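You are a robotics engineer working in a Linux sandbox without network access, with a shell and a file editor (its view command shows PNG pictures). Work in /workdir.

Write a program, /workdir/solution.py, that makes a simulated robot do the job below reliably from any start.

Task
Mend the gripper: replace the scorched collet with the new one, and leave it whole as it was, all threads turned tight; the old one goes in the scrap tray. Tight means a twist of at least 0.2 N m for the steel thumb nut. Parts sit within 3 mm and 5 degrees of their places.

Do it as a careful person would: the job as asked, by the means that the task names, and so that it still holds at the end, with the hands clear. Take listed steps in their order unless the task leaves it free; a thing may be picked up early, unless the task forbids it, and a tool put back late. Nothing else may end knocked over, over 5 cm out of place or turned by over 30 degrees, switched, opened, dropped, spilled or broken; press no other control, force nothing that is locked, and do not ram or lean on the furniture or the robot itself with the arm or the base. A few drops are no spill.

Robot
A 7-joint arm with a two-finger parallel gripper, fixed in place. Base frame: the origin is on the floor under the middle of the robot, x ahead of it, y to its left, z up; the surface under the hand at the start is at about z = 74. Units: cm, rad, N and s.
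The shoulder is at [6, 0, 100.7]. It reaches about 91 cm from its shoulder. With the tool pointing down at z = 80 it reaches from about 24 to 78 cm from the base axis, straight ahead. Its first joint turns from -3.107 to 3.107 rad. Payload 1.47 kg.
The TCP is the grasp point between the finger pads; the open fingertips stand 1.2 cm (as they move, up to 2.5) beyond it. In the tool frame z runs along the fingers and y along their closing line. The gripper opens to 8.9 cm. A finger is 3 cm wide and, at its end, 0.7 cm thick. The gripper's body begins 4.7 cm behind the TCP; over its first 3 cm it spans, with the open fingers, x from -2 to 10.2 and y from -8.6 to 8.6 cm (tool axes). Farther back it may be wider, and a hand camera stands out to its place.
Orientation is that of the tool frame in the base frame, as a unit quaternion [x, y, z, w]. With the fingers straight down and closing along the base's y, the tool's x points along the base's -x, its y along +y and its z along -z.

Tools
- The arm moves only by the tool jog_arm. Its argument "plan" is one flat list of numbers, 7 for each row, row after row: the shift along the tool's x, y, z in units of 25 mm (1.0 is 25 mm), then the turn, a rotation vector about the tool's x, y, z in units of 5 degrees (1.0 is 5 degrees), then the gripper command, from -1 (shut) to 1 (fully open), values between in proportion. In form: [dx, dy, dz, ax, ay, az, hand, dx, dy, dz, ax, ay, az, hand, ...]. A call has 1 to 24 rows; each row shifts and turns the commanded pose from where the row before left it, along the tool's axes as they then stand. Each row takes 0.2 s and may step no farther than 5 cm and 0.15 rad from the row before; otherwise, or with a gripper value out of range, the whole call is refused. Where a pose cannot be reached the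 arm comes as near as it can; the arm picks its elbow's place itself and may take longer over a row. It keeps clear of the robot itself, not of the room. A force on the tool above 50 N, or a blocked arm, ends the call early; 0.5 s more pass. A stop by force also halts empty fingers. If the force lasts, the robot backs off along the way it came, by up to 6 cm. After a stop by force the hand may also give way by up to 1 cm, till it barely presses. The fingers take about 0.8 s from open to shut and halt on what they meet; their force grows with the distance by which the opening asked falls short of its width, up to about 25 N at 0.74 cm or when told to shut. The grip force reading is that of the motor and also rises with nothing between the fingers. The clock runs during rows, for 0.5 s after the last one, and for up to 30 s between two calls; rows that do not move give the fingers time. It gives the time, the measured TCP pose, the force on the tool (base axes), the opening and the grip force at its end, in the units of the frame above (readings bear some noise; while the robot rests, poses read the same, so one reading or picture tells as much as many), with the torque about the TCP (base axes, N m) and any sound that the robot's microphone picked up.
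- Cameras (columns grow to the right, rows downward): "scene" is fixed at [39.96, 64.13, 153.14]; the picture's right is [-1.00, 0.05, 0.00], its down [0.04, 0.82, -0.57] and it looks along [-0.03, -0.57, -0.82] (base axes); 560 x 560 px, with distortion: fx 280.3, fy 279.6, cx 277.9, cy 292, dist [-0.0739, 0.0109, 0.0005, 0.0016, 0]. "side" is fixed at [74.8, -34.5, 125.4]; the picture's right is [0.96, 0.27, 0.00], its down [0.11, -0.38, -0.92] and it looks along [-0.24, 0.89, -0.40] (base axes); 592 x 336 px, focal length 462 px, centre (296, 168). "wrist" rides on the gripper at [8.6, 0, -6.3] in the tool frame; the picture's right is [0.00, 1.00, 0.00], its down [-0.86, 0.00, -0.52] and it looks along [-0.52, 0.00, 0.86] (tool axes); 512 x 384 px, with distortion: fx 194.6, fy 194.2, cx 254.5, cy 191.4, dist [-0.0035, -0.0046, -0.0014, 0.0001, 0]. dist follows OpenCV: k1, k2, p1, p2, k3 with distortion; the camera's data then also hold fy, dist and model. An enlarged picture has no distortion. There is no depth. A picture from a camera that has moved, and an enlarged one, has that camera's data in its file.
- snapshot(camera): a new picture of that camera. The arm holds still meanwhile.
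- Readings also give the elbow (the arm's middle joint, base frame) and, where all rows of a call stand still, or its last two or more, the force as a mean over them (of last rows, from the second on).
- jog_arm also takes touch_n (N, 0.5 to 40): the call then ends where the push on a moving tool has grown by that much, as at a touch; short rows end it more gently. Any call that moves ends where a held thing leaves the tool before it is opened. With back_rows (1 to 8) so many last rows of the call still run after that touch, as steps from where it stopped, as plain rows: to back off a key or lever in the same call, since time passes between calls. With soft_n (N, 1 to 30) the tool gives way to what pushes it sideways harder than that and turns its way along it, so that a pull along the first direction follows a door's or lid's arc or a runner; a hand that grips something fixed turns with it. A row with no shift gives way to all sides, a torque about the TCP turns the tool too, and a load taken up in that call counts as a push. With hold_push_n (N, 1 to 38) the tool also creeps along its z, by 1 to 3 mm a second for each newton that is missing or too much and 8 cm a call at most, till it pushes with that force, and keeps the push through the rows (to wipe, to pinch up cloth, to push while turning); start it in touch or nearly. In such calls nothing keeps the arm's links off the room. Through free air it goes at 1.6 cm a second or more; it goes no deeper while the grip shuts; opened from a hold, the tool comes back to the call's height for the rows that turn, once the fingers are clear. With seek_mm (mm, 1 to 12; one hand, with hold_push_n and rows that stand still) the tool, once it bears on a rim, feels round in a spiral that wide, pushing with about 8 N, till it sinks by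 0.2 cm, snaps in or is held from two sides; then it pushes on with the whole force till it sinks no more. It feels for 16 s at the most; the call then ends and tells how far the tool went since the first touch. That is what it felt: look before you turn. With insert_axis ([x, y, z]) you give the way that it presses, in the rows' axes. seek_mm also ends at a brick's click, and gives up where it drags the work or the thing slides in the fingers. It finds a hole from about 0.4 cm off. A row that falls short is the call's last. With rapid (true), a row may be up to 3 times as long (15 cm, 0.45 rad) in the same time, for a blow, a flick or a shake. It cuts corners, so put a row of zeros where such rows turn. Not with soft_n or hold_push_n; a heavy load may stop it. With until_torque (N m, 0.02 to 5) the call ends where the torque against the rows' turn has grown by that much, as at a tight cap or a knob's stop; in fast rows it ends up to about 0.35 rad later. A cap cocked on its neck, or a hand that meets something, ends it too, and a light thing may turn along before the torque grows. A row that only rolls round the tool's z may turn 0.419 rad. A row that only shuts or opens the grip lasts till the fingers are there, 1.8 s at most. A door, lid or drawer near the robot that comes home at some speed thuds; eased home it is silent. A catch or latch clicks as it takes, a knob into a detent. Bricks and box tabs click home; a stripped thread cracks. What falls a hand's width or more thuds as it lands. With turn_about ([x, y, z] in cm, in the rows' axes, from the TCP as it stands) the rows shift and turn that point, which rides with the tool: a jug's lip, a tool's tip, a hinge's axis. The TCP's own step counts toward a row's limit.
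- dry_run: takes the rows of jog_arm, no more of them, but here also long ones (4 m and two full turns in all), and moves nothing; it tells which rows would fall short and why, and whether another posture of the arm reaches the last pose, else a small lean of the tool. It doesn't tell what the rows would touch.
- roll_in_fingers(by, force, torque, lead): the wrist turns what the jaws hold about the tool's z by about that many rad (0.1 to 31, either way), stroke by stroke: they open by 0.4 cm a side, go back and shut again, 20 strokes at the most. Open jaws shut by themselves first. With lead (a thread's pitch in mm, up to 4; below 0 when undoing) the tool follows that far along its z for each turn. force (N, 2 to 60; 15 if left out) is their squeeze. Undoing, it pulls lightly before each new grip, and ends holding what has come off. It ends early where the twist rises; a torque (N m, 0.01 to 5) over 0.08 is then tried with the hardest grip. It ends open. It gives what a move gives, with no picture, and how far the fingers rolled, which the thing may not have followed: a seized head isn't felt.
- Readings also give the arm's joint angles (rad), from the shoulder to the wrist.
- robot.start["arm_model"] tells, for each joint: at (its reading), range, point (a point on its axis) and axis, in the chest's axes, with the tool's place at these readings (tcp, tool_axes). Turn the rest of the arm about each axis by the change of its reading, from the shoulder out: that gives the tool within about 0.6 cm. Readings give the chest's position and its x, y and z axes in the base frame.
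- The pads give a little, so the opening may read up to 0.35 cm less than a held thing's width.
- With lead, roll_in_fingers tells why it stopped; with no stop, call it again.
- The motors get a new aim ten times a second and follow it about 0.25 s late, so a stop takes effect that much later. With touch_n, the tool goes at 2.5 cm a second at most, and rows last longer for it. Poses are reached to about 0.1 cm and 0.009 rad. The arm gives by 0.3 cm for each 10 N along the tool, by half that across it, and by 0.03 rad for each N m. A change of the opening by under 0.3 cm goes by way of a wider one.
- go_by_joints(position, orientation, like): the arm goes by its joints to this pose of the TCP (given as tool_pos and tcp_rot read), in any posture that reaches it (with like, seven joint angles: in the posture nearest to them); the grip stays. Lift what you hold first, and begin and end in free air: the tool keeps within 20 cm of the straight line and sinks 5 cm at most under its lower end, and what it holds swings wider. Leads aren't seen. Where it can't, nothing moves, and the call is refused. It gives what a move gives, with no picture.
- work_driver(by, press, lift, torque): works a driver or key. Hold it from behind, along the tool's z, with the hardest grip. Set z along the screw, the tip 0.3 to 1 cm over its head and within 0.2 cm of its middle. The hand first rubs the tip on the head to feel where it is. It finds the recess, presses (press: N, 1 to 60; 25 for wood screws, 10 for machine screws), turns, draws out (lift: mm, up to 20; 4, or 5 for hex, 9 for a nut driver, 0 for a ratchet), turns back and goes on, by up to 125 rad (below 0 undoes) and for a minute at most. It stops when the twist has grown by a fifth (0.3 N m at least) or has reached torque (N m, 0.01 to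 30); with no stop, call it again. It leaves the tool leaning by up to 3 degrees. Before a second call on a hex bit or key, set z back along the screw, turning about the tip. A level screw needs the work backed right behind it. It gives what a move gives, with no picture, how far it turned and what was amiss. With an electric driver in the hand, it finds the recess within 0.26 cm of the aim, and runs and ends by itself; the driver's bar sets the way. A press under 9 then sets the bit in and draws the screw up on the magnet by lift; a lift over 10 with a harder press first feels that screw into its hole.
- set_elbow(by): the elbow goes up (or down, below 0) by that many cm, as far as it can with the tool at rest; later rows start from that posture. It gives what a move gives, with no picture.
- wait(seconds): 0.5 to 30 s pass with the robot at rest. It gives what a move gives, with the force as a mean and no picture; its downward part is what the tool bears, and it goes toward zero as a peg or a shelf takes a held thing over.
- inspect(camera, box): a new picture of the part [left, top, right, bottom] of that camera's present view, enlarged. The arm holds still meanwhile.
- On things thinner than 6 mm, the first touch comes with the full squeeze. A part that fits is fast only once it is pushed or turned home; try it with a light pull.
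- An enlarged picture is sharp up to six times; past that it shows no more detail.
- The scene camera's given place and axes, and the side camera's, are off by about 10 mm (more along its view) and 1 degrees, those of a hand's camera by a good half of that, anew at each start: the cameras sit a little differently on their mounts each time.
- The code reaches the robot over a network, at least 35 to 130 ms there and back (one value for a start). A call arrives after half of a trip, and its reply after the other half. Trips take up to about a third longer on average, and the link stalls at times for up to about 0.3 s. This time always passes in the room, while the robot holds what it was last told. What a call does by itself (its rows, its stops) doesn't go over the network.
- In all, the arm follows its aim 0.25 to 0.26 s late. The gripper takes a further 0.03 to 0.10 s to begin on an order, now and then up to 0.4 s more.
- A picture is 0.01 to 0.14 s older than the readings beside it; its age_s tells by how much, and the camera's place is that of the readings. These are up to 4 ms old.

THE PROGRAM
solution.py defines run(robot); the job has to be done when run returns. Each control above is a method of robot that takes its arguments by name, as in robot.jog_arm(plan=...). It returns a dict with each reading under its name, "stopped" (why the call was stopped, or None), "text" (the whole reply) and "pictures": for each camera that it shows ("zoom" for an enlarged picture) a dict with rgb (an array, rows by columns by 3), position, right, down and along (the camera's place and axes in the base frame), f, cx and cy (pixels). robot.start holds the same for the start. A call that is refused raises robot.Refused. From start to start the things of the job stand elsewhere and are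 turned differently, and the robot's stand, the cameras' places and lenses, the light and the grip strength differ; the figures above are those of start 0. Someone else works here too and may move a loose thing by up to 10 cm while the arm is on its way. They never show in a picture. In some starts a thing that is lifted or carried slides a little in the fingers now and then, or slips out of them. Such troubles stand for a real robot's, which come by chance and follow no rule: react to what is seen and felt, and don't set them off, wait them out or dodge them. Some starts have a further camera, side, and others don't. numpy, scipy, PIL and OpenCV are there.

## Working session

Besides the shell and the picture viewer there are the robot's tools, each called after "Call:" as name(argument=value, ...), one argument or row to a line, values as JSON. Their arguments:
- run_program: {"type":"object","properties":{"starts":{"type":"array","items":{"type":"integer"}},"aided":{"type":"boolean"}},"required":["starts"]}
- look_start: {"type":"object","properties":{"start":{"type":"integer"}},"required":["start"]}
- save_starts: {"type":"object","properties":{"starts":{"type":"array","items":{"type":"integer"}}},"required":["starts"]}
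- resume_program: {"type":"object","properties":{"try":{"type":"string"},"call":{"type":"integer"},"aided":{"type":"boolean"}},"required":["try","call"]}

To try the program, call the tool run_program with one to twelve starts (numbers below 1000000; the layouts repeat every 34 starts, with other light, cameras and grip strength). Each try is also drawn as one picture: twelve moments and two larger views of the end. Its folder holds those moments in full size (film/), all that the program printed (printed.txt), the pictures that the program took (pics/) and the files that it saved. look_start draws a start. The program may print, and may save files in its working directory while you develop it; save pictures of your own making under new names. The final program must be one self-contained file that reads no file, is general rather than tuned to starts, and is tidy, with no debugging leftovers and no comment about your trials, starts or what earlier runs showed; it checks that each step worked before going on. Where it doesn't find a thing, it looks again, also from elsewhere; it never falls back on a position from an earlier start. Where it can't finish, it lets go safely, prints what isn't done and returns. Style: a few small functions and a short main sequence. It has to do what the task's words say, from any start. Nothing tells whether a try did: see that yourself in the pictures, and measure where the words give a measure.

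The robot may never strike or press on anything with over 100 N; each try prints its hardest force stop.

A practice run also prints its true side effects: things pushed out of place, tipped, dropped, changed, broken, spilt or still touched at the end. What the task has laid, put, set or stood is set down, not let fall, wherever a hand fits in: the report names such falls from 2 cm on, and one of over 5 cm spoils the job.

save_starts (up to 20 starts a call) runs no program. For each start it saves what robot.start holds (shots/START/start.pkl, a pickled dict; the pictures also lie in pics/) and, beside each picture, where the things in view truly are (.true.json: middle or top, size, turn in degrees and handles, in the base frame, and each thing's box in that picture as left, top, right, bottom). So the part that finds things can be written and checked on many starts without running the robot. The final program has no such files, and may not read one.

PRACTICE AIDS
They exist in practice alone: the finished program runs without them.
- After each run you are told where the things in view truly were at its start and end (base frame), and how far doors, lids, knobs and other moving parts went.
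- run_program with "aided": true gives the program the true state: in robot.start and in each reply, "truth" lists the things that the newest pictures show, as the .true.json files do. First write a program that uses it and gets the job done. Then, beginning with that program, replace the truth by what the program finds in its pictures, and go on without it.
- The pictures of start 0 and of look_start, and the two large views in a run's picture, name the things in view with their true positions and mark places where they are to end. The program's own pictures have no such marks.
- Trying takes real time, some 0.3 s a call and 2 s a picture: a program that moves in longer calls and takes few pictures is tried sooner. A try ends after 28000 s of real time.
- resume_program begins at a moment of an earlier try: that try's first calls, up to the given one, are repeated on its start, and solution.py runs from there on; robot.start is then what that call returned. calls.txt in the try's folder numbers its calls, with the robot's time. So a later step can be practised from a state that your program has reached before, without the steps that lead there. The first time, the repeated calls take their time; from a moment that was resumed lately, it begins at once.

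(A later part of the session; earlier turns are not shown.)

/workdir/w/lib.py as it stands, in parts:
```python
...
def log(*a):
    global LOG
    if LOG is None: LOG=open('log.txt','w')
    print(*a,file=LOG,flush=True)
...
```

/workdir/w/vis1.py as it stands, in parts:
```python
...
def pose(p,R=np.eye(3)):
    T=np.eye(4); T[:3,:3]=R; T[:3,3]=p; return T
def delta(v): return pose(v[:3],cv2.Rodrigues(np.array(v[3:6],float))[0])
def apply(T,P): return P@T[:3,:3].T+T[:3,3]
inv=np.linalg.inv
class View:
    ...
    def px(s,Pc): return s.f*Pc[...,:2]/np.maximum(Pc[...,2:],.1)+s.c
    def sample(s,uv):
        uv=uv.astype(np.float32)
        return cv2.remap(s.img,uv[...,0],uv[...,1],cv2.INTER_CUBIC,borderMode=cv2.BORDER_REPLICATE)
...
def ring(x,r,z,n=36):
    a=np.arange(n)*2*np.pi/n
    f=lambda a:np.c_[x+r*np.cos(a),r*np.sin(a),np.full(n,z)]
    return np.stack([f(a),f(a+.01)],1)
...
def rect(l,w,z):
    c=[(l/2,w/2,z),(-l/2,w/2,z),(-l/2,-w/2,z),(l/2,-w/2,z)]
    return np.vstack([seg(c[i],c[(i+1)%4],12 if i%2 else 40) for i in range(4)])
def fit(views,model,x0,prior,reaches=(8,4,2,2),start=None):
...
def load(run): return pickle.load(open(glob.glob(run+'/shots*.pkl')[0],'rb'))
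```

View /workdir/w/m.png

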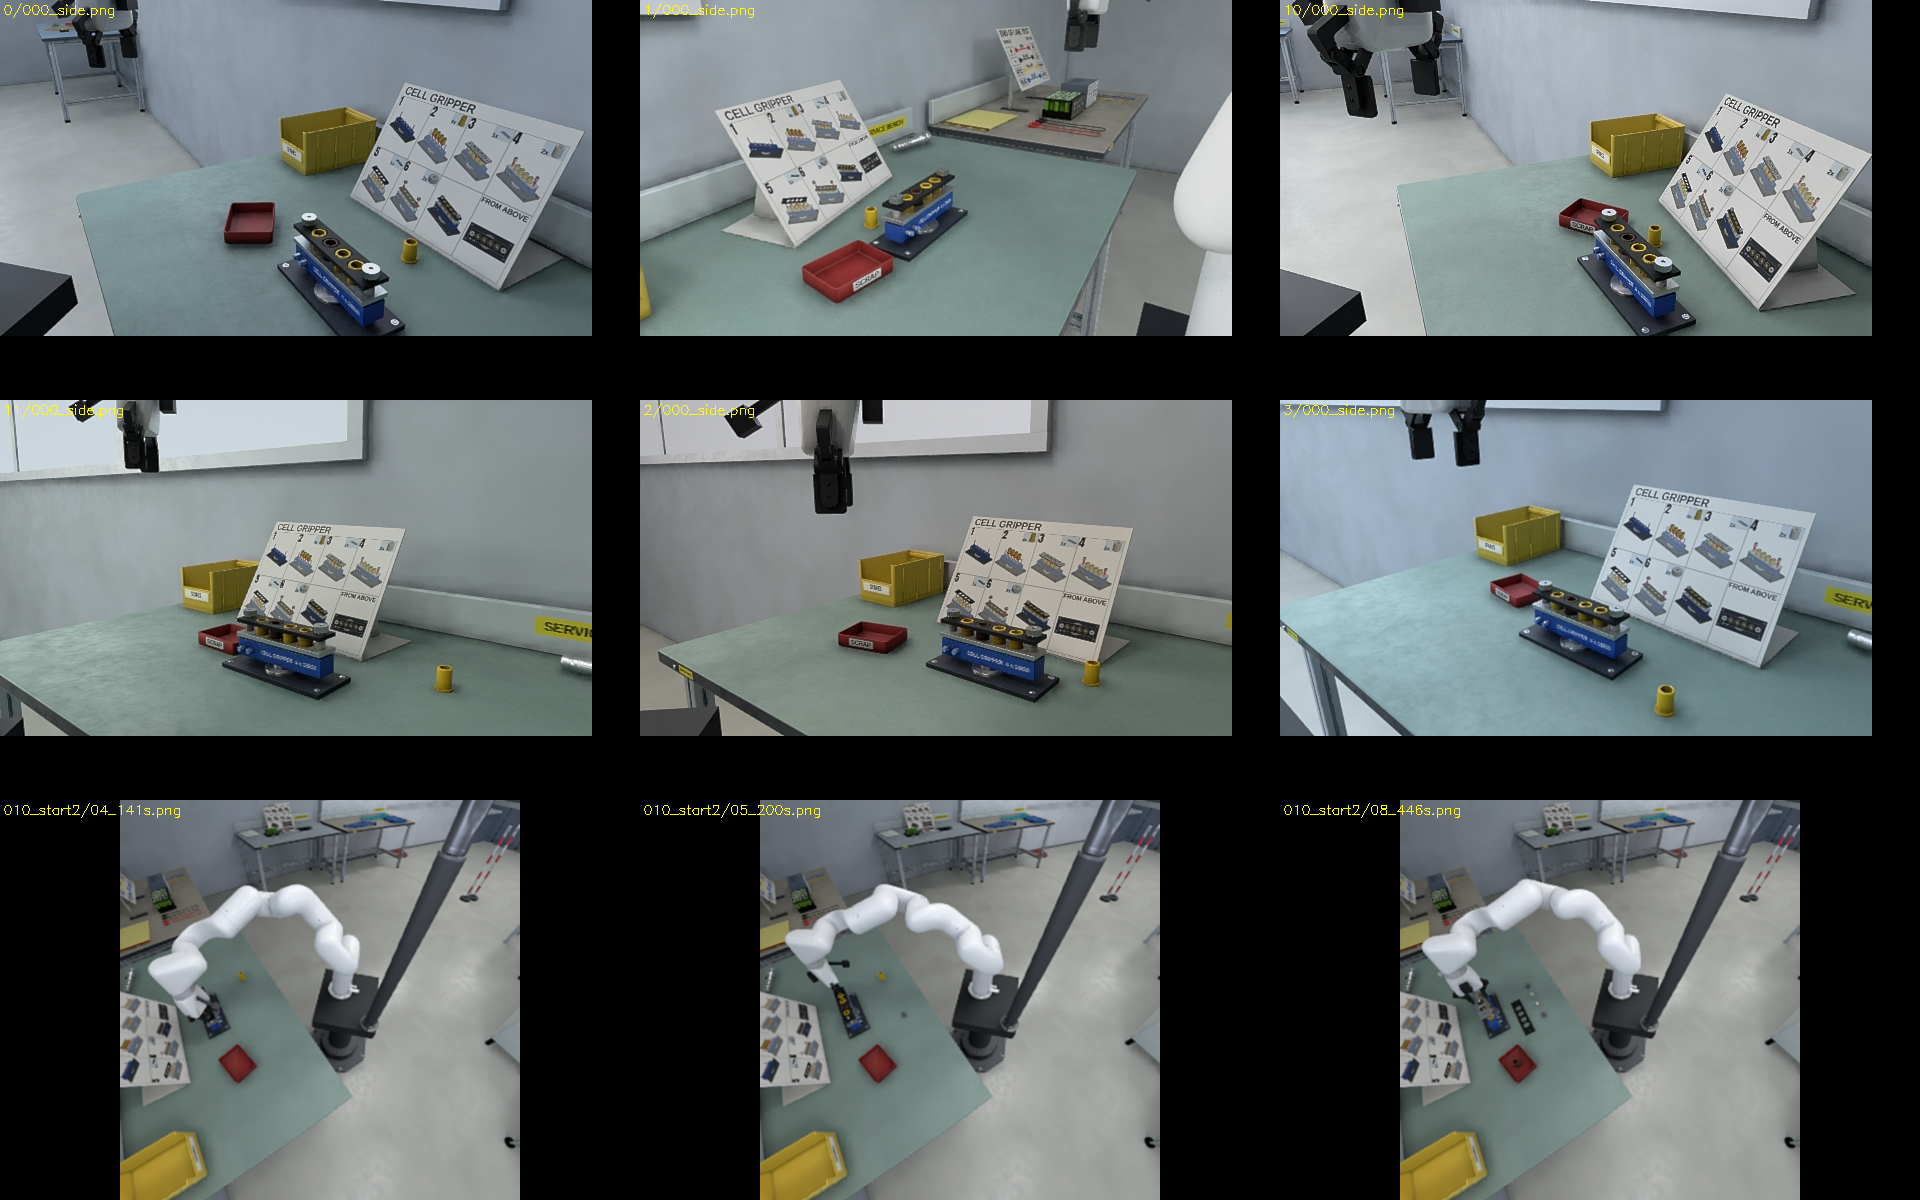

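```bash
cd /workdir; cat > w/t4.py <<'EOF'
from vis1 import *
# colour statistics of top faces relative to the bench
for k in (1,2,3,4,6,7):
    S=load(f'runs/010_start{k}')
    v=View(S[0]['pic']); L=np.log(v.img+5); b=np.median(L[100:250].reshape(-1,3),0)
    ch=lambda l:np.array([l[0]-l[1],l[2]-l[1],l.mean()])
    print('start',k,'bench',np.exp(b).round(),ch(b))
    out={}
    for s in S:
        if not(s['tag'].startswith('hover') or s['tag'].startswith('over')): continue
        v=View(s['pic']); L=np.log(v.img+5)
        out.setdefault('benchmed',[]).append(ch(np.median(L[100:250].reshape(-1,3),0))-ch(b))
        for t in s['truth']:
            if 'centre' not in t or t['centre'][2]>77 or t['name']=='leaflet': continue
            if s['tag'].startswith('hover') and t['name'] not in s['tag']: continue
            r={'nut':.85,'spacer':.62,'collet':1.06}.get(t['name'].split()[-1])
            E=ring(0,r,0)[:,0] if r else rect(18,3.9,0)[:,0]
            P=apply(pose([*t['centre'][:2],t['foot_top_z'][1] if 'tray' not in t['name'] else 74.4],Rot.from_euler('z',t['yaw'],degrees=True).as_matrix()),E*(.5 if 'tray' in t['name'] else 1))
            if s['tag'].startswith('over') and r: continue
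            uv=v.px(apply(inv(v.T),P))
            out.setdefault(t['name'],[]).append(ch(np.median(np.log(v.sample(uv[None])[0]+5),0))-ch(b))
    for n,o in out.items(): print('   ',n,np.min(o,0).round(2),np.max(o,0).round(2))
EOF
python3 w/t4.py
```

```text
start 1 bench [114. 136. 134.] [-0.175 -0.011  4.849]
    benchmed [-0.   -0.05 -0.04] [0.07 0.01 0.2 ]
    scrap tray [ 0.78  0.02 -0.71] [ 0.79  0.04 -0.3 ]
    silver keeper plate [0.09 0.06 0.01] [0.13 0.07 0.47]
    black stripper plate [ 0.04  0.04 -0.79] [ 0.1   0.06 -0.66]
    new collet [ 0.09 -0.66 -0.21] [ 0.09 -0.66 -0.21]
    white spacer [0.02 0.01 0.02] [0.06 0.01 0.09]
    steel thumb nut [-0.01  0.01  0.11] [0.14 0.06 0.59]
start 2 bench [105. 125. 123.] [-0.175 -0.019  4.763]
    benchmed [-0.   -0.   -0.03] [0.05 0.02 0.28]
    scrap tray [ 0.72  0.03 -0.6 ] [ 0.76  0.05 -0.27]
    silver keeper plate [0.09 0.05 0.05] [0.11 0.07 0.46]
    black stripper plate [ 0.11  0.04 -0.71] [ 0.11  0.06 -0.58]
    new collet [ 0.27 -1.37 -0.68] [ 0.27 -1.37 -0.68]
    white spacer [ 0.03 -0.   -0.17] [ 0.06  0.   -0.04]
    steel thumb nut [-0.02  0.01  0.13] [0.13 0.06 0.76]
start 3 bench [152. 175. 171.] [-0.137 -0.019  5.11 ]
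    benchmed [-0.01  0.   -0.13] [0.04 0.01 0.09]
    scrap tray [ 0.69 -0.03 -0.8 ] [ 0.71  0.05 -0.25]
    new collet [ 0.09 -0.69 -0.27] [ 0.22 -0.58 -0.23]
    silver keeper plate [ 0.06  0.04 -0.17] [0.1  0.05 0.37]
    black stripper plate [ 0.1   0.06 -0.8 ] [ 0.1   0.06 -0.73]
    white spacer [ 0.01 -0.   -0.17] [0.1  0.01 0.25]
    steel thumb nut [-0.02  0.01 -0.04] [0.14 0.03 0.45]
start 4 bench [125. 144. 138.] [-0.139 -0.037  4.908]
    benchmed [-0.   -0.02 -0.11] [0.1  0.01 0.1 ]
    scrap tray [ 0.67  0.04 -0.38] [ 0.73  0.05 -0.28]
    new collet [ 0.13 -0.6  -0.22] [ 0.16 -0.6  -0.09]
    silver keeper plate [0.09 0.06 0.04] [0.11 0.07 0.53]
    black stripper plate [ 0.11  0.05 -0.85] [ 0.12  0.07 -0.57]
    white spacer [ 0.02  0.01 -0.1 ] [0.12 0.02 0.47]
    steel thumb nut [-0.02  0.01 -0.04] [0.12 0.07 0.59]
start 6 bench [119. 137. 127.] [-0.14  -0.08   4.847]
    benchmed [-0.01 -0.    0.  ] [0.06 0.02 0.25]
    scrap tray [ 0.76  0.02 -0.69] [ 0.91  0.03 -0.51]
    silver keeper plate [ 0.08  0.08 -0.05] [0.1  0.1  0.36]
    black stripper plate [ 0.1   0.02 -0.92] [ 0.1   0.06 -0.44]
    new collet [ 0.02 -0.58 -0.19] [ 0.02 -0.58 -0.19]
    white spacer [ 0.    0.   -0.02] [0.01 0.01 0.1 ]
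    steel thumb nut [0.   0.01 0.17] [0.11 0.08 0.29]
start 7 bench [101. 119. 118.] [-0.161 -0.004  4.724]
    benchmed [-0.   -0.02 -0.12] [0.06 0.01 0.11]
    scrap tray [ 0.47  0.02 -0.72] [ 0.67  0.04 -0.37]
    new collet [ 0.09 -0.59 -0.27] [ 0.17 -0.47 -0.17]
    silver keeper plate [ 0.08  0.06 -0.07] [0.12 0.07 0.5 ]
    black stripper plate [ 0.09  0.06 -0.87] [ 0.09  0.06 -0.77]
    white spacer [0.13 0.01 0.36] [0.14 0.01 0.39]
    steel thumb nut [-0.    0.01  0.04] [0.15 0.04 0.56]
```

```bash
cd /workdir; cat > w/t5.py <<'EOF'
from vis1 import *
# top views of parts at high resolution, with calibrated mount
def calib(S):
    t=[t for t in S[0]['truth'] if t['name']=='black stripper plate'][0]
    c=np.array([*t['centre'][:2],83.8]); yaw=np.radians(t['yaw'])
    S=S[1:13]; V=[View(s['pic']) for s in S]
    M=inv(pose(S[0]['p'],S[0]['R']))@V[0].T
    G0=np.vstack([ring(x*3.6,r,0) for x in(-1.5,-.5,.5,1.5) for r in (.93,1.195)]+[ring(x*8.8,r,1.455) for x in(-1,1) for r in (1.32,.336)])
    Ts=[pose(s['p'],s['R'])@M for s in S]
    def model(x):
        G=apply(pose(c+x[6:9],Rot.from_euler('z',yaw+x[9]).as_matrix()),G0)
        return [apply(inv(T@delta(x[:6])),G) for T in Ts]
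    x,r,w=fit(V,model,np.zeros(10),np.r_[.4,.4,.8,[.01]*3,[.2]*3,.01],(24,16,12,8,4,3,2,2))
    print(x,np.median(np.abs(r[w>0])))
    return M@delta(x[:6]),pose(c+x[6:9],Rot.from_euler('z',yaw+x[9]).as_matrix())
if __name__=='__main__':
    C={k:calib(load(f'runs/010_start{k}')) for k in (1,2,3,4,6,7)}
    pickle.dump(C,open('w/cal010.pkl','wb'))
    rows=[]
    for k in (2,3,6,7):
        S=load(f'runs/010_start{k}'); M,F=C[k]; ims=[]
        for tag in('hover white spacer','lifted white spacer','hover steel thumb nut','lifted steel thumb nut','hover new collet','carried new collet','carried scorched collet'):
            s=[s for s in S if s['tag']==tag]
            if not s: ims.append(np.zeros((240,240,3),np.uint8)); continue
            s=s[-1]; v=View(s['pic']); t=min([t for t in s['truth'] if t['name'] in tag and t['name']!='collet'],key=lambda t:np.linalg.norm(t['centre']-s['p']))
            g=np.stack(np.meshgrid(np.arange(-2,2,1/60),np.arange(2,-2,-1/60)),-1); P=np.dstack([g,g[...,0]*0])
            uv=v.px(apply(inv(pose(s['p'],s['R'])@M)@pose([*t['centre'][:2],t['foot_top_z'][1]],s['R']@np.diag([1,-1,-1])),P)).astype(np.float32)
            ims.append(cv2.remap(v.rgb,uv[...,0],uv[...,1],cv2.INTER_CUBIC)[...,::-1])
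        rows.append(np.hstack(ims))
    cv2.imwrite('w/m.png',np.vstack(rows))
EOF
python3 w/t5.py
```

```text
[-0.374 -0.081 -0.731  0.004 -0.    -0.01  -0.005  0.034 -0.009 -0.001] 0.21967384714116606
[ 0.463 -0.462  0.541 -0.003 -0.004 -0.01  -0.013  0.038 -0.003  0.003] 0.22238573846078763
[ 0.218 -0.124  0.296 -0.01   0.002  0.011 -0.006  0.004  0.017 -0.006] 0.2259755924414081
[-0.237  0.019  0.601 -0.004  0.007  0.007 -0.055 -0.021 -0.005  0.001] 0.2329205297944324
[-0.137  0.238  0.624 -0.004  0.006 -0.002  0.021 -0.024  0.013  0.005] 0.21421891632347823
[ 0.112  0.127 -0.254 -0.005  0.008  0.006 -0.003  0.022  0.002  0.002] 0.23881286873330376
```

View /workdir/w/m.png

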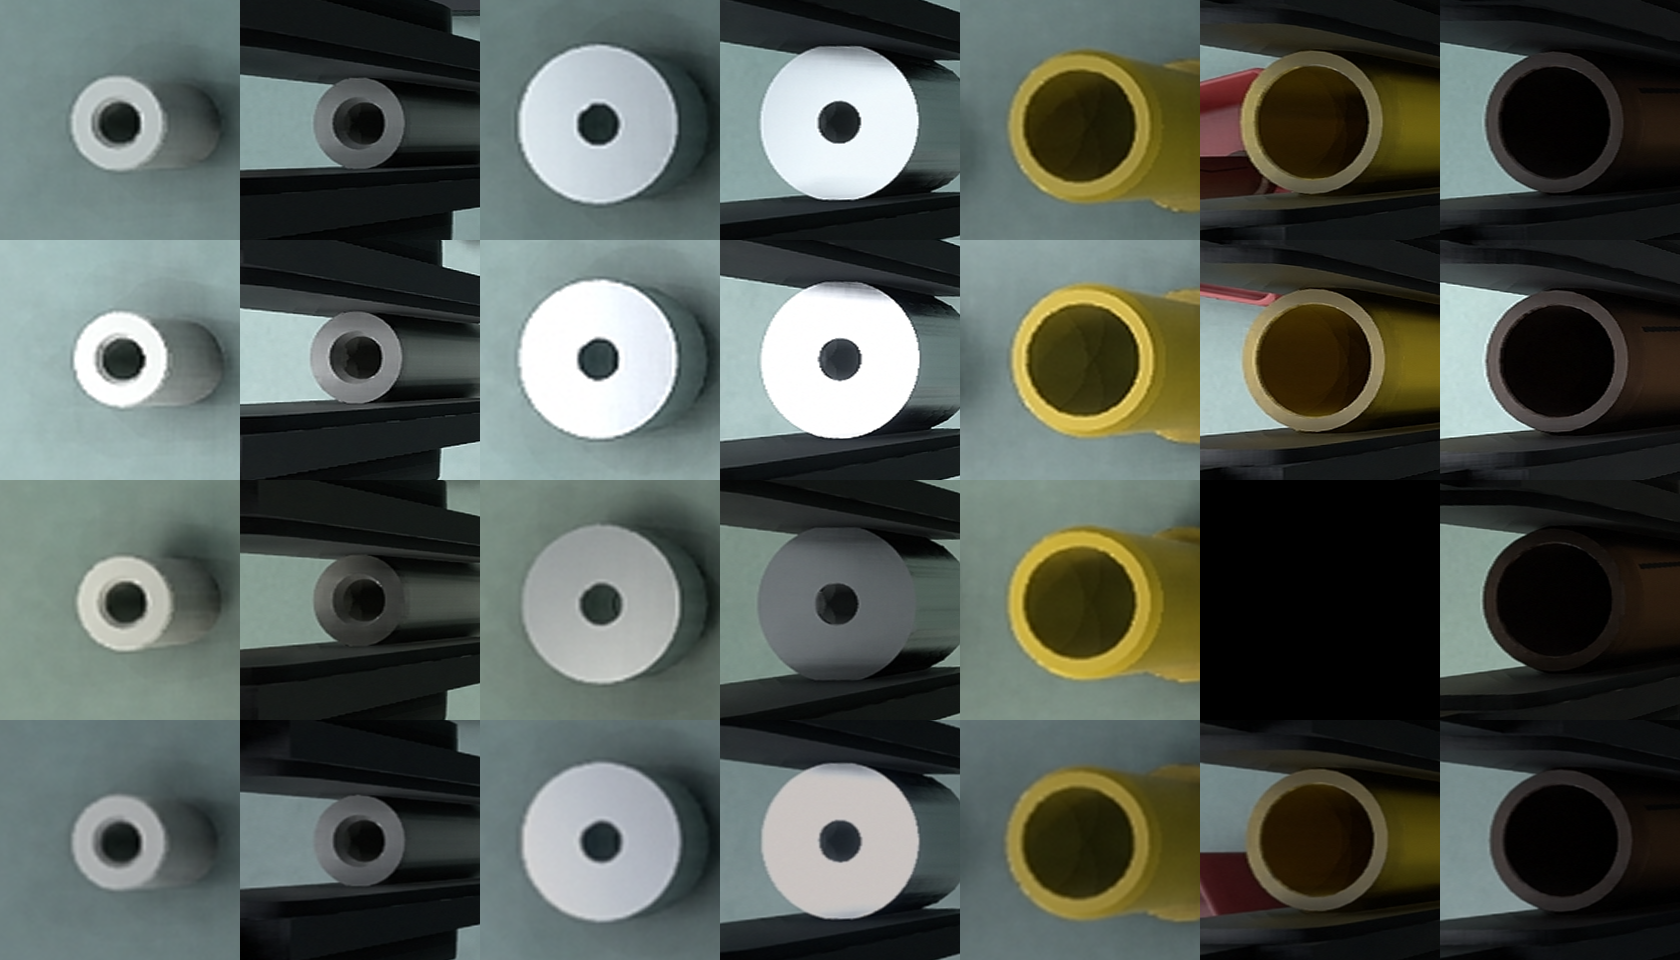

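```bash
mkdir -p /workdir/src; cd /workdir; cat > src/a_geo.py <<'EOF'
"""Replaces the scorched collet of a cell gripper. Lengths are in cm, angles in rad.

Poses are 4x4 matrices in the base frame. A part's frame lies in the middle of its top face, z up, x along it.
"""
from dataclasses import dataclass
from itertools import product

import cv2
import numpy as np
from numpy.linalg import inv, norm
from scipy.spatial.transform import Rotation


class Trouble(Exception):
    """A step can't be done."""


class Slipped(Exception):
    """A part has left the fingers."""


# ---------------------------------------------------------------- geometry

def pose(x=0., y=0., z=0., yaw=0., pitch=0., roll=0.):
    result = np.eye(4)
    result[:3, :3] = Rotation.from_euler('ZYX', [yaw, pitch, roll]).as_matrix()
    result[:3, 3] = x, y, z
    return result


def apply(frame, points):
    return points @ frame[:3, :3].T + frame[:3, 3]


def raised(frame, by):
    return pose(z=by) @ frame


def heading(frame):
    return np.arctan2(frame[1, 0], frame[0, 0])


def apart(a, b):
    """The distance between two poses, seen from above."""
    return norm(a[:2, 3] - b[:2, 3])


def wrap(angle):
    return (angle + np.pi) % (2 * np.pi) - np.pi


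def ring(radius, x=0., z=0., hole=False):
    """A round rim, as rows of (point, outward normal)."""
    angles = np.linspace(0, 2 * np.pi, 36, endpoint=False)
    out = np.c_[np.cos(angles), np.sin(angles), 0 * angles]
    return np.stack([out * radius + [x, 0, z], -out if hole else out], 1)


def oblong(length, width, x=0., step=0.4):
    """A rectangular rim, as rows of (point, outward normal)."""
    rows = []
    for side in (-1, 1):
        rows += [[(x + s, side * width / 2, 0), (0, side, 0)] for s in np.arange((step - length) / 2, length / 2, step)]
        rows += [[(x + side * length / 2, s, 0), (side, 0, 0)] for s in np.arange((step - width) / 2, width / 2, step)]
    return np.array(rows)


# ---------------------------------------------------------------- the things of the job

@dataclass
class Kind:
    name: str
    size: tuple          # length, width, height
    rims: np.ndarray     # edges of the top face
    face: np.ndarray     # points on the top face
    colour: str
    grip: float = 0.     # height of the fingertips over the foot when it is gripped
    wall: float = 0.     # depth of the side walls that can't be told from the top face

    @property
    def round(self):
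        return self.size[0] == self.size[1]


PINS, STUDS = (-5.4, -1.8, 1.8, 5.4), (-8.8, 8.8)
PIN_TOP, STUD_TOP, COLLET_TOP = 7.3, 11.1, 9.8    # over the bench
PLATE_RIMS = np.vstack([oblong(20.5, 4.8)] + [ring(1.5, x, hole=True) for x in PINS])
COLLET_RIMS = np.vstack([ring(1.19), ring(0.93, hole=True)])
NUT_RIMS = np.vstack([ring(1.32), ring(0.34, hole=True)])

NUT = Kind('thumb nut', (2.7, 2.7, 1.5), NUT_RIMS, ring(0.85), 'light', 0.15)
SPACER = Kind('spacer', (1.6, 1.6, 2.), np.vstack([ring(0.77), ring(0.44, hole=True)]), ring(0.6), 'light', 0.3)
STRIPPER = Kind('stripper plate', (20.5, 4.8, 0.8), PLATE_RIMS, oblong(16, 3.9), 'dark', 0.1, 0.8)
KEEPER = Kind('keeper plate', (20.5, 4.8, 0.8), PLATE_RIMS, oblong(16, 3.9), 'light', 0.1, 0.8)
NEW_COLLET = Kind('new collet', (2.6, 2.6, 4.), COLLET_RIMS, ring(1.06), 'yellow', 1.3)
OLD_COLLET = Kind('scorched collet', (2.6, 2.6, 4.), COLLET_RIMS, ring(1.06), 'dark', 1.3)
TRAY = Kind('scrap tray', (13., 10., 3.), oblong(13, 10), oblong(10, 7), 'red')
COLLET_ROW = Kind('row of collets', (20.5, 4.8, COLLET_TOP),
                  np.vstack([ring(r, x) for x in PINS for r in (1.19, 0.93)]),
                  np.vstack([ring(1.06, x) for x in PINS]), 'yellow')

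EOF
cat > src/b_see.py <<'EOF'

# ---------------------------------------------------------------- seeing

class View:
    """A picture of the hand camera, with the pose of the tool and that of the camera on the tool."""

    def __init__(self, picture, tool, mount):
        self.image = cv2.GaussianBlur(picture['rgb'].astype(np.float32), (0, 0), 0.8)
        self.focus, self.centre = picture['f'], np.array([picture['cx'], picture['cy']])
        self.tool, self.mount = tool, mount

    @property
    def camera(self):
        return self.tool @ self.mount

    def pixels(self, points):
        """Projects points that are given in the camera's frame."""
        return self.focus * points[..., :2] / np.maximum(points[..., 2:], 0.1) + self.centre

    def sample(self, pixels):
        pixels = pixels.astype(np.float32)
        return cv2.remap(self.image, pixels[..., 0], pixels[..., 1], cv2.INTER_CUBIC, borderMode=cv2.BORDER_REPLICATE)

    def shows(self, pixels):
        return ((pixels > 2) & (pixels < np.array(self.image.shape[1::-1]) - 3)).all(-1)

    def flat(self, plane, cells, step):
        """The picture laid on a plane, in log colours, and the mask of what it covers. Rows go with the plane's y."""
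        x, y = np.meshgrid(*[np.arange(-n, n + 1) * step for n in cells])
        pixels = self.pixels(apply(inv(self.camera) @ plane, np.dstack([x, y, 0 * x])))
        return np.log(np.maximum(self.sample(pixels), 0) + 8), self.shows(pixels)

    def edges(self, frame, rims, reach):
        """The picture's edges within reach (px) of the rims of a thing whose frame the camera sees so."""
        points = apply(frame, rims[:, 0])
        at = self.pixels(points)
        along = self.pixels(points + 0.01 * np.cross(rims[:, 1], [0, 0, 1]) @ frame[:3, :3].T) - at
        across = along[:, ::-1] * [1, -1] / (norm(along, axis=1, keepdims=True) + 1e-12)
        steps = np.arange(-reach - 1, reach + 1.1, 0.5)
        profile = np.log(np.maximum(self.sample(at[:, None] + steps[:, None] * across[:, None]), 0) + 40)
        slope = norm(profile[:, 2:] - profile[:, :-2], axis=2)
        left, mid, right, steps = slope[:, :-2], slope[:, 1:-1], slope[:, 2:], steps[2:-2]
        merit = ((mid > left) & (mid >= right)) * np.sqrt(mid) * np.exp(-0.5 * (steps / reach) ** 2)
        best = np.arange(len(at)), merit.argmax(1)
        offset = steps[best[1]] + 0.25 * (left - right)[best] / np.minimum((left - 2 * mid + right)[best], -1e-6)
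        weight = np.clip(mid[best] / 0.06, 0, 1) * (merit[best] > 0) * self.shows(at)
        return at + np.clip(offset, -reach, reach)[:, None] * across, across, weight


def colours(flat, covered):
    """Colour classes of a flat picture that shows mostly bench."""
    red, green, blue = np.moveaxis(flat - np.median(flat[covered], axis=0), 2, 0)
    red, blue, light = red - green, blue - green, (red + green + blue) / 3
    vivid = (blue < -0.3) | (red > 0.35)
    return {'bench': covered & (np.hypot(red, blue) < 0.05) & (abs(light) < 0.45),
            'yellow': (blue < -0.3) & (red < -blue) & (green > -0.8),
            'red': (red > 0.35) & (blue > -0.15),
            'dark': light < -0.3, 'light': ~vivid & (light > -0.4)}


def stencil(points, values, step):
    """A filter kernel that averages the values at these points."""
    cells = np.round(points / step).astype(int)
    half = abs(cells).max(0)
    kernel = np.zeros(2 * half[::-1] + 1, np.float32)
    np.add.at(kernel, (cells[:, 1] + half[1], cells[:, 0] + half[0]), values / len(points))
    return kernel


def match(view, kind, plane, spread, yaws=(0.,), step=0.1, coloured=True, count=4):
    """The places of a plane, within spread (x, y) of its middle, most like the kind's top face: (score, pose)."""
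    inner = np.ceil(np.array(spread) / step).astype(int)
    margin = int(norm(kind.rims[:, 0], axis=1).max() / step) + 3
    flat, covered = view.flat(plane, inner + margin, step)
    if not covered.any():
        return []
    slope = cv2.Sobel(flat, -1, 1, 0) + 1j * cv2.Sobel(flat, -1, 0, 1)
    field = (slope ** 2).sum(2) / ((abs(slope) ** 2).sum(2) + 0.1) * covered
    tint = (colours(flat, covered)[kind.colour] if coloured else covered).astype(np.float32)
    scores = []
    for yaw in yaws:
        rims, face = (apply(pose(yaw=yaw), rows) for rows in (kind.rims, kind.face[:, 0]))
        normal = (rims[:, 1, 0] + 1j * rims[:, 1, 1]) ** 2
        score = sum(cv2.filter2D(part(field), -1, stencil(rims[:, 0, :2], part(normal), step))
                    for part in (np.real, np.imag))
        score *= cv2.filter2D(tint, -1, stencil(face[:, :2], 1., step))
        scores.append(score[margin:-margin, margin:-margin])
    best, turn = np.max(scores, 0), np.argmax(scores, 0)
    found = []
    for _ in range(count):
        row, column = np.unravel_index(best.argmax(), best.shape)
        shift = (np.array([column, row]) - inner) * step
        found.append((best[row, column], plane @ pose(*shift, yaw=yaws[turn[row, column]])))
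        cv2.circle(best, (int(column), int(row)), int(kind.size[1] / 2 / step), -1., -1)
    return found


def fit(views, rims, frames, spread, reaches, first=None):
    """The values x, each about within its spread, with which rims seen at frames(x) lie on the views' edges.

    The edges are first sought at the frames `first`, if given. Also gives the share of the rims that were seen.
    """
    def project(values):
        return np.vstack([view.pixels(apply(frame, rims[:, 0])) for view, frame in zip(views, frames(values * spread))])

    x, unit = np.zeros(len(spread)), np.eye(len(spread))
    for reach in reaches:
        found = [view.edges(frame, rims, reach) for view, frame in zip(views, first or frames(x * spread))]
        (edge, across, weight), first = map(np.concatenate, zip(*found)), None
        at = project(x)
        miss = ((at - edge) * across).sum(1)
        slopes = np.stack([((project(x + 1e-3 * row) - at) * across).sum(1) * 1e3 for row in unit], 1)
        trust = weight
        for _ in range(8):
            change = -np.linalg.solve(slopes.T @ (slopes * trust[:, None]) + unit, slopes.T @ (trust * miss) + x)
            left = miss + slopes @ change
            trust = weight / (1 + (4 * left / reach) ** 2)
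        x += change
    return x * spread, np.mean(weight * (abs(left) < 1))


def refine(view, kind, guess, spread):
    """Fits a part's pose, which may differ from the guess by the spread (x, y, z, yaw, pitch, roll)."""
    seen = inv(view.camera) @ guess
    rims = kind.rims.copy()
    rims[((inv(seen)[:3, 3] - rims[:, 0]) * rims[:, 1]).sum(1) > 0, 0, 2] -= kind.wall
    x, share = fit([view], rims, lambda values: [seen @ pose(*values)], np.array(spread), (5, 3, 2, 2))
    return guess @ pose(*x), share


def detect(view, kind, plane, spread):
    """The parts of a kind whose tops lie in a level plane, within spread of its middle: (share seen, pose)."""
    step = 0.1 if kind.round else 0.2
    yaws = [0.] if kind.round else np.arange(-np.pi / 2, np.pi / 2, 0.5 / kind.size[0])
    found = []
    for score, guess in match(view, kind, plane, (spread, spread), yaws, step):
        if score > 0.2:
            place, share = refine(view, kind, guess, [0.3, 0.3, 0.02, 0 if kind.round else 0.03, 0, 0])
            found.append((share, place, score))
    return found


def measure(view, kind, guess, slide, tilt):
    """The pose of a part between the fingers, which may have slid and tilted by about so much: (share seen, pose)."""
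    planes = [guess @ pose(z=z, pitch=pitch)
              for z, pitch in product(np.linspace(-slide, slide, 5), np.linspace(-tilt, tilt, 5))]
    best = max((match(view, kind, plane, (slide + 0.5, 0.2), step=0.05 if kind.round else 0.1, coloured=False, count=1)[0]
                for plane in planes), key=lambda found: found[0])
    place, share = refine(view, kind, best[1], [0.3, 0.1, 0.3, 0.003, 0.1, 0.003])
    return share, place, best[0]
EOF
cat > w/t6.py <<'EOF'
import pickle,glob,time,sys
exec(open('src/a_geo.py').read()); exec(open('src/b_see.py').read())
np.set_printoptions(suppress=True,precision=2,linewidth=170)
C=pickle.load(open('w/cal010.pkl','rb'))
K={'steel thumb nut':NUT,'white spacer':SPACER,'black stripper plate':STRIPPER,'silver keeper plate':KEEPER,'new collet':NEW_COLLET,'scorched collet':OLD_COLLET,'scrap tray':TRAY}
def T(s):
    t=np.eye(4); t[:3,:3]=s['R']; t[:3,3]=s['p']; return t
def load(k): return pickle.load(open(f'runs/010_start{k}/shots.pkl','rb'))
def tpose(t): return pose(*t['centre'][:2],t['foot_top_z'][1],np.radians(t['yaw']))
if __name__=='__main__':
  for k in (1,2,3,4,6,7):
    S=load(k); M,F=C[k]
    for i,s in enumerate(S):
        w,*name=s['tag'].split(); name=' '.join(name)
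        if w=='hover':
            v=View(s['pic'],T(s),M); kind=K[name]; t0=time.time()
            f=detect(v,kind,pose(*s['p'][:2],74+kind.size[2],heading(F)),12)
            tr=[tpose(t) for t in s['truth'] if t['name']==name]
            print(k,i,name,'%.1fs'%(time.time()-t0),' | '.join('%.2f %.2f d=%.2f'%(sh,sc,min(apart(p,q) for q in tr))+('' if kind.round else ' y%.1f'%np.degrees(heading(p))) for sh,p,sc in f))
EOF
python3 w/t6.py
```

```text
1 31 new collet 0.5s 0.93 0.97 d=0.02 | 0.61 0.63 d=2.11
1 34 silver keeper plate 8.1s 0.90 0.98 d=0.07 y-90.1 | 0.66 0.72 d=3.58 y-90.2 | 0.72 0.62 d=3.61 y-90.1 | 0.50 0.54 d=7.16 y-90.2
1 37 white spacer 0.1s 0.62 0.97 d=0.03 | 0.53 0.82 d=0.02 | 0.34 0.61 d=9.86 | 0.54 0.53 d=8.41
1 40 white spacer 0.1s 0.61 0.96 d=0.04 | 0.45 0.71 d=8.23 | 0.47 0.57 d=9.63 | 0.18 0.45 d=7.20
1 43 black stripper plate 6.0s 0.97 0.88 d=0.06 y-90.1 | 0.74 0.53 d=3.60 y-90.1 | 0.74 0.52 d=3.59 y-90.1 | 0.55 0.32 d=7.18 y-90.1
1 46 steel thumb nut 0.1s 1.00 0.97 d=0.01
1 56 steel thumb nut 0.1s 1.00 0.97 d=0.05 | 0.38 0.49 d=8.02
2 31 new collet 0.1s 0.94 0.97 d=0.09 | 0.54 0.59 d=2.04
2 34 silver keeper plate 6.1s 0.91 0.98 d=0.06 y-44.8 | 0.64 0.72 d=3.61 y-44.8 | 0.67 0.61 d=3.57 y-44.9 | 0.50 0.54 d=7.13 y-44.8
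2 37 white spacer 0.1s 0.71 0.97 d=0.06 | 0.39 0.70 d=7.86 | 0.45 0.63 d=8.20 | 0.34 0.55 d=9.69
2 40 white spacer 0.1s 0.67 0.97 d=0.06 | 0.37 0.63 d=8.15 | 0.28 0.58 d=9.59 | 0.41 0.51 d=11.82
2 43 black stripper plate 5.8s 0.97 0.88 d=0.03 y-44.8 | 0.72 0.55 d=3.61 y-44.8 | 0.73 0.53 d=3.57 y-44.8 | 0.52 0.35 d=7.18 y-44.8
2 46 steel thumb nut 0.1s 1.00 0.97 d=0.02
2 50 steel thumb nut 0.1s 1.00 0.96 d=0.07
3 13 new collet 0.1s 0.94 0.97 d=0.09 | 0.52 0.57 d=2.04
3 32 new collet 0.1s 0.93 0.97 d=0.04 | 0.58 0.60 d=2.08
3 35 silver keeper plate 6.0s 0.90 0.98 d=0.05 y-90.2 | 0.66 0.72 d=3.56 y-90.2 | 0.71 0.63 d=3.61 y-90.2 | 0.47 0.54 d=7.08 y-90.2
3 38 white spacer 0.1s 0.68 0.97 d=0.04 | 0.44 0.70 d=7.85 | 0.44 0.65 d=8.44 | 0.34 0.63 d=8.31
3 41 white spacer 0.1s 0.67 0.97 d=0.02 | 0.40 0.66 d=8.27 | 0.40 0.52 d=9.80 | 0.45 0.45 d=11.98
3 44 black stripper plate 5.4s 0.95 0.87 d=0.03 y-90.3 | 0.72 0.53 d=3.57 y-90.2 | 0.70 0.53 d=3.60 y-90.3 | 0.53 0.32 d=7.15 y-90.3
3 47 steel thumb nut 0.1s 1.00 0.98 d=0.06
3 48 steel thumb nut 0.1s 1.00 0.97 d=0.05 | 0.19 0.21 d=7.58
3 53 steel thumb nut 0.1s 1.00 0.97 d=0.04 | 0.50 0.25 d=11.54
4 13 new collet 0.1s 0.94 0.97 d=0.07 | 0.61 0.52 d=2.08
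4 31 new collet 0.1s 0.93 0.97 d=0.03 | 0.48 0.54 d=1.98
4 34 silver keeper plate 5.8s 0.87 0.98 d=0.04 y-45.0 | 0.64 0.72 d=3.53 y-45.0 | 0.67 0.62 d=3.65 y-45.1 | 0.48 0.53 d=7.11 y-45.0
4 37 white spacer 0.1s 0.69 0.97 d=0.04 | 0.36 0.68 d=8.18 | 0.39 0.67 d=8.36 | 0.46 0.58 d=10.00
4 40 white spacer 0.1s 0.71 0.95 d=0.07 | 0.38 0.63 d=8.29 | 0.34 0.58 d=9.94 | 0.42 0.52 d=11.96
4 43 black stripper plate 5.9s 0.95 0.82 d=0.06 y-45.0 | 0.75 0.56 d=3.59 y-45.0 | 0.73 0.53 d=3.58 y-45.0 | 0.62 0.37 d=7.20 y-45.1
4 46 steel thumb nut 0.1s 1.00 0.98 d=0.01
4 55 steel thumb nut 0.1s 1.00 0.98 d=0.03
6 31 new collet 0.1s 0.93 0.97 d=0.04 | 0.49 0.51 d=1.92
6 34 silver keeper plate 5.7s 0.84 0.97 d=0.07 y-44.5 | 0.69 0.71 d=3.54 y-44.6 | 0.66 0.62 d=3.61 y-44.6 | 0.53 0.53 d=7.11 y-44.5
6 37 white spacer 0.1s 0.62 0.97 d=0.07 | 0.43 0.64 d=8.30 | 0.33 0.57 d=9.88 | 0.20 0.38 d=6.41
6 40 white spacer 0.1s 0.64 0.96 d=0.08 | 0.36 0.63 d=8.25 | 0.31 0.55 d=9.70 | 0.37 0.46 d=11.94
6 43 black stripper plate 5.8s 0.94 0.89 d=0.03 y-44.6 | 0.72 0.54 d=3.62 y-44.6 | 0.71 0.54 d=3.56 y-44.6 | 0.55 0.32 d=7.22 y-44.6
6 46 steel thumb nut 0.1s 1.00 0.94 d=0.06
6 55 steel thumb nut 0.1s 1.00 0.97 d=0.07
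7 13 new collet 0.1s 0.90 0.97 d=0.04 | 0.58 0.53 d=2.05
7 31 new collet 0.1s 0.93 0.97 d=0.06 | 0.54 0.52 d=1.87
7 34 silver keeper plate 6.4s 0.87 0.98 d=0.03 y-89.9 | 0.66 0.73 d=3.54 y-89.9 | 0.62 0.63 d=3.64 y-89.8 | 0.51 0.54 d=7.14 y-89.9
7 37 white spacer 0.1s 0.56 0.97 d=0.05 | 0.33 0.53 d=9.72 | 0.16 0.46 d=6.71 | 0.33 0.38 d=0.03
7 40 white spacer 0.1s 0.58 0.96 d=0.03 | 0.38 0.53 d=9.61 | 0.36 0.47 d=8.15 | 0.42 0.41 d=11.86
7 43 black stripper plate 6.0s 0.96 0.86 d=0.01 y-89.9 | 0.74 0.56 d=3.61 y-89.9 | 0.72 0.53 d=3.57 y-89.9 | 0.59 0.39 d=7.22 y-90.0
7 46 steel thumb nut 0.1s 1.00 0.98 d=0.06
7 55 steel thumb nut 0.1s 1.00 0.98 d=0.03
```

```bash
cd /workdir; cat > w/t7.py <<'EOF'
exec(open('w/t6.py').read().split("if __name__")[0])
def draw(v,kind,places,sc=1.):
    im=cv2.resize(np.clip(v.image[...,::-1],0,255).astype(np.uint8),None,fx=sc,fy=sc,interpolation=cv2.INTER_CUBIC)
    for pl,txt in places:
        P=(v.pixels(apply(inv(v.camera)@pl,kind.rims[:,0]))+.5)*sc-.5
        for p in P:
            if np.abs(p).max()<5000: cv2.circle(im,(int(p[0]*16),int(p[1]*16)),10,(0,0,255),-1,cv2.LINE_AA,4)
        if np.abs(P).max()<5000: cv2.putText(im,txt,tuple(P.max(0).astype(int).tolist()),0,.45,(0,255,255),1)
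    return im
if __name__=='__main__':
    ims=[]
    for k,i in((1,37),(1,40),(2,37),(3,38),(4,37),(7,37)):
        s=load(k)[i]; M,F=C[k]; v=View(s['pic'],T(s),M)
        f=detect(v,SPACER,pose(*s['p'][:2],76,heading(F)),12)
        ims.append(draw(v,SPACER,[(p,'%.2f %.2f'%(sh,sc)) for sh,p,sc in f]))
    cv2.imwrite('w/m.png',np.vstack([np.hstack(ims[:3]),np.hstack(ims[3:])]))
EOF
python3 w/t7.py
```

```text
(no output)
```

View /workdir/w/m.png

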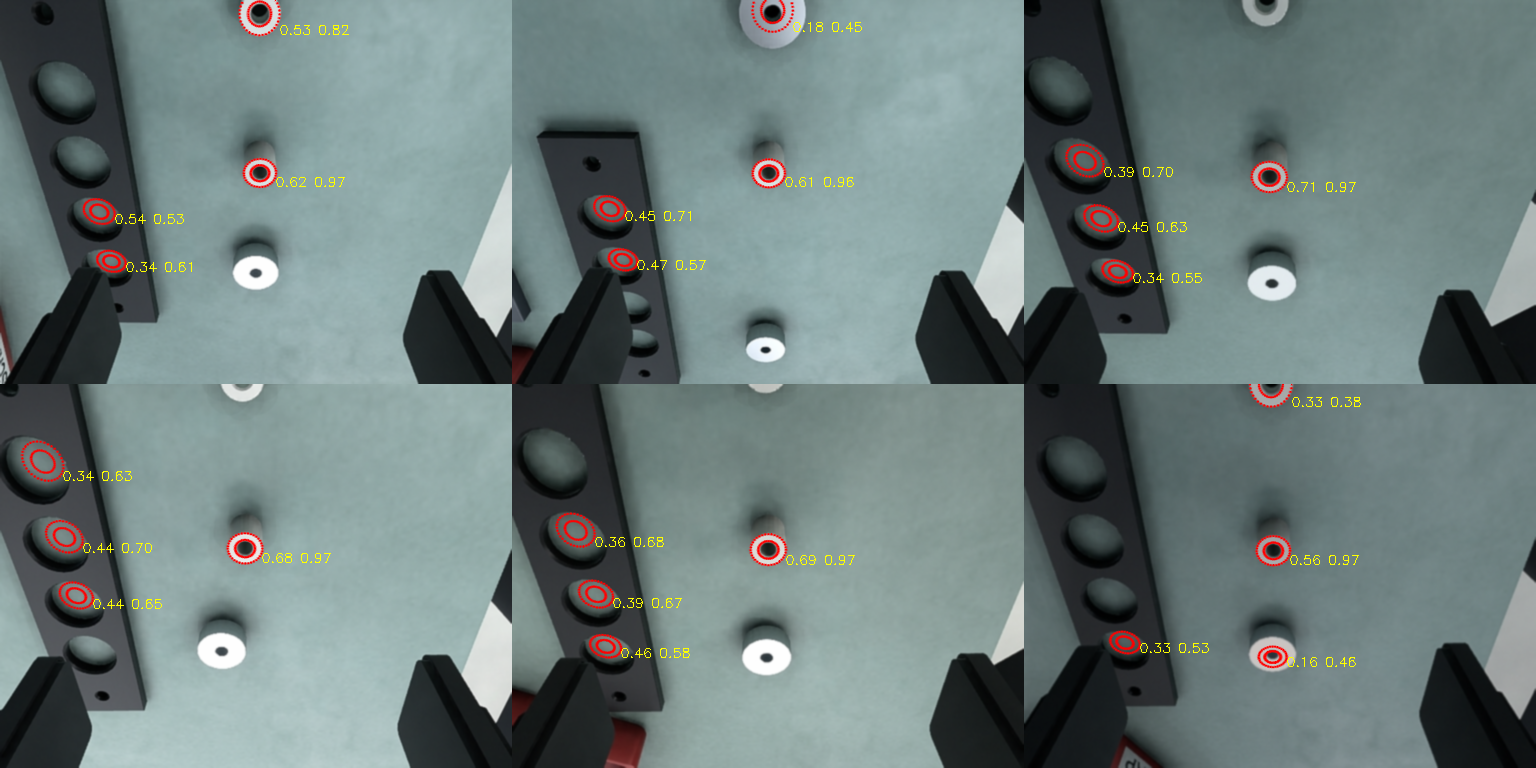

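```bash
cd /workdir; cat > w/t8.py <<'EOF'
exec(open('w/t7.py').read().split("if __name__=='__main__':\n    ims")[0])
import re
FLIP=pose(roll=np.pi)
res={}
for k in (1,2,3,4,6,7):
    S=load(k); M,F=C[k]; L=open(f'runs/010_start{k}/log.txt').read().split('\n')
    closes=[]; last=None
    for l in L:
        if l.startswith('  jaws'): last=np.array(eval(re.findall(r'\[[^\]]*\]',l)[1]))
        if l.startswith('HAND lifted'): closes.append(last)
    j=0; hov=None
    for i,s in enumerate(S):
        w,*name=s['tag'].split(); name=' '.join(name)
        if w not in('hover','lifted','carried'): continue
        v=View(s['pic'],T(s),M); kind=K[name]
        if w=='hover':
            hov=detect(v,kind,pose(*s['p'][:2],74+kind.size[2],heading(F)),1)[0][1]; continue
        if w=='lifted':
            c=closes[j]; j+=1; exp=None
            if hov is not None and c[2]<79: exp=s['R'].T@(hov[:3,3]-c)
            hov=None
        z0=(np.sqrt(5.5**2-(kind.size[1]/2-.89)**2)-3.0)+kind.grip-kind.size[2]
        t0=time.time(); sh,pl,sc=measure(v,kind,T(s)@pose(z=z0)@FLIP,.5,.15); G=inv(T(s))@pl
        e=Rot=Rotation.from_matrix((G@FLIP)[:3,:3]).as_euler('ZYX',degrees=True)
        res.setdefault(name,[]).append('%d %d %-7s %.1fs sh %.2f sc %.2f'%(k,i,w,time.time()-t0,sh,sc)+f' G {G[:3,3]-[0,0,z0]} pitch {e[1]:.2f}'+(f'   diff {G[:3,3]-exp}' if exp is not None else ''))
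for n,r in res.items(): print(n); print('\n'.join(r))
EOF
python3 w/t8.py
```

```text
Traceback (most recent call last):
  File "/workdir/w/t8.py", line 17, in <module>
    hov=detect(v,kind,pose(*s['p'][:2],74+kind.size[2],heading(F)),1)[0][1]; continue
        ~~~~~~~~~~~~~~~~~~~~~~~~~~~~~~~~~~~~~~~~~~~~~~~~~~~~~~~~~~~~~^^^
IndexError: list index out of range
```

```bash
cd /workdir; python3 - <<'EOF'
import re
p='src/b_see.py'; s=open(p).read()
s=s.replace("""        self.tool, self.mount = tool, mount
""","""        self.tool, self.mount = tool, mount
        shades = np.log(self.image[::8, ::8].reshape(-1, 3) + 8)
        green = shades[:, 1] - shades[:, 0]
        self.bench = np.median(shades[green >= np.percentile(green, 60)], axis=0)
""")
s=s.replace('''"""The picture laid on a plane, in log colours, and the mask of what it covers. Rows go with the plane's y."""''','''"""The picture laid on a plane (rows go with y), in log colours against the bench's, and where it covers it."""''')
s=s.replace("return np.log(np.maximum(self.sample(pixels), 0) + 8), self.shows(pixels)","return np.log(np.maximum(self.sample(pixels), 0) + 8) - self.bench, self.shows(pixels)")
s=s.replace('''    """Colour classes of a flat picture that shows mostly bench."""
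    red, green, blue = np.moveaxis(flat - np.median(flat[covered], axis=0), 2, 0)''','''    """The colour classes of a flat picture."""
    red, green, blue = np.moveaxis(flat, 2, 0)''')
open(p,'w').write(s)
EOF
python3 w/t8.py
```

```text
Traceback (most recent call last):
  File "/workdir/w/t8.py", line 17, in <module>
    hov=detect(v,kind,pose(*s['p'][:2],74+kind.size[2],heading(F)),1)[0][1]; continue
        ~~~~~~~~~~~~~~~~~~~~~~~~~~~~~~~~~~~~~~~~~~~~~~~~~~~~~~~~~~~~~^^^
IndexError: list index out of range
```

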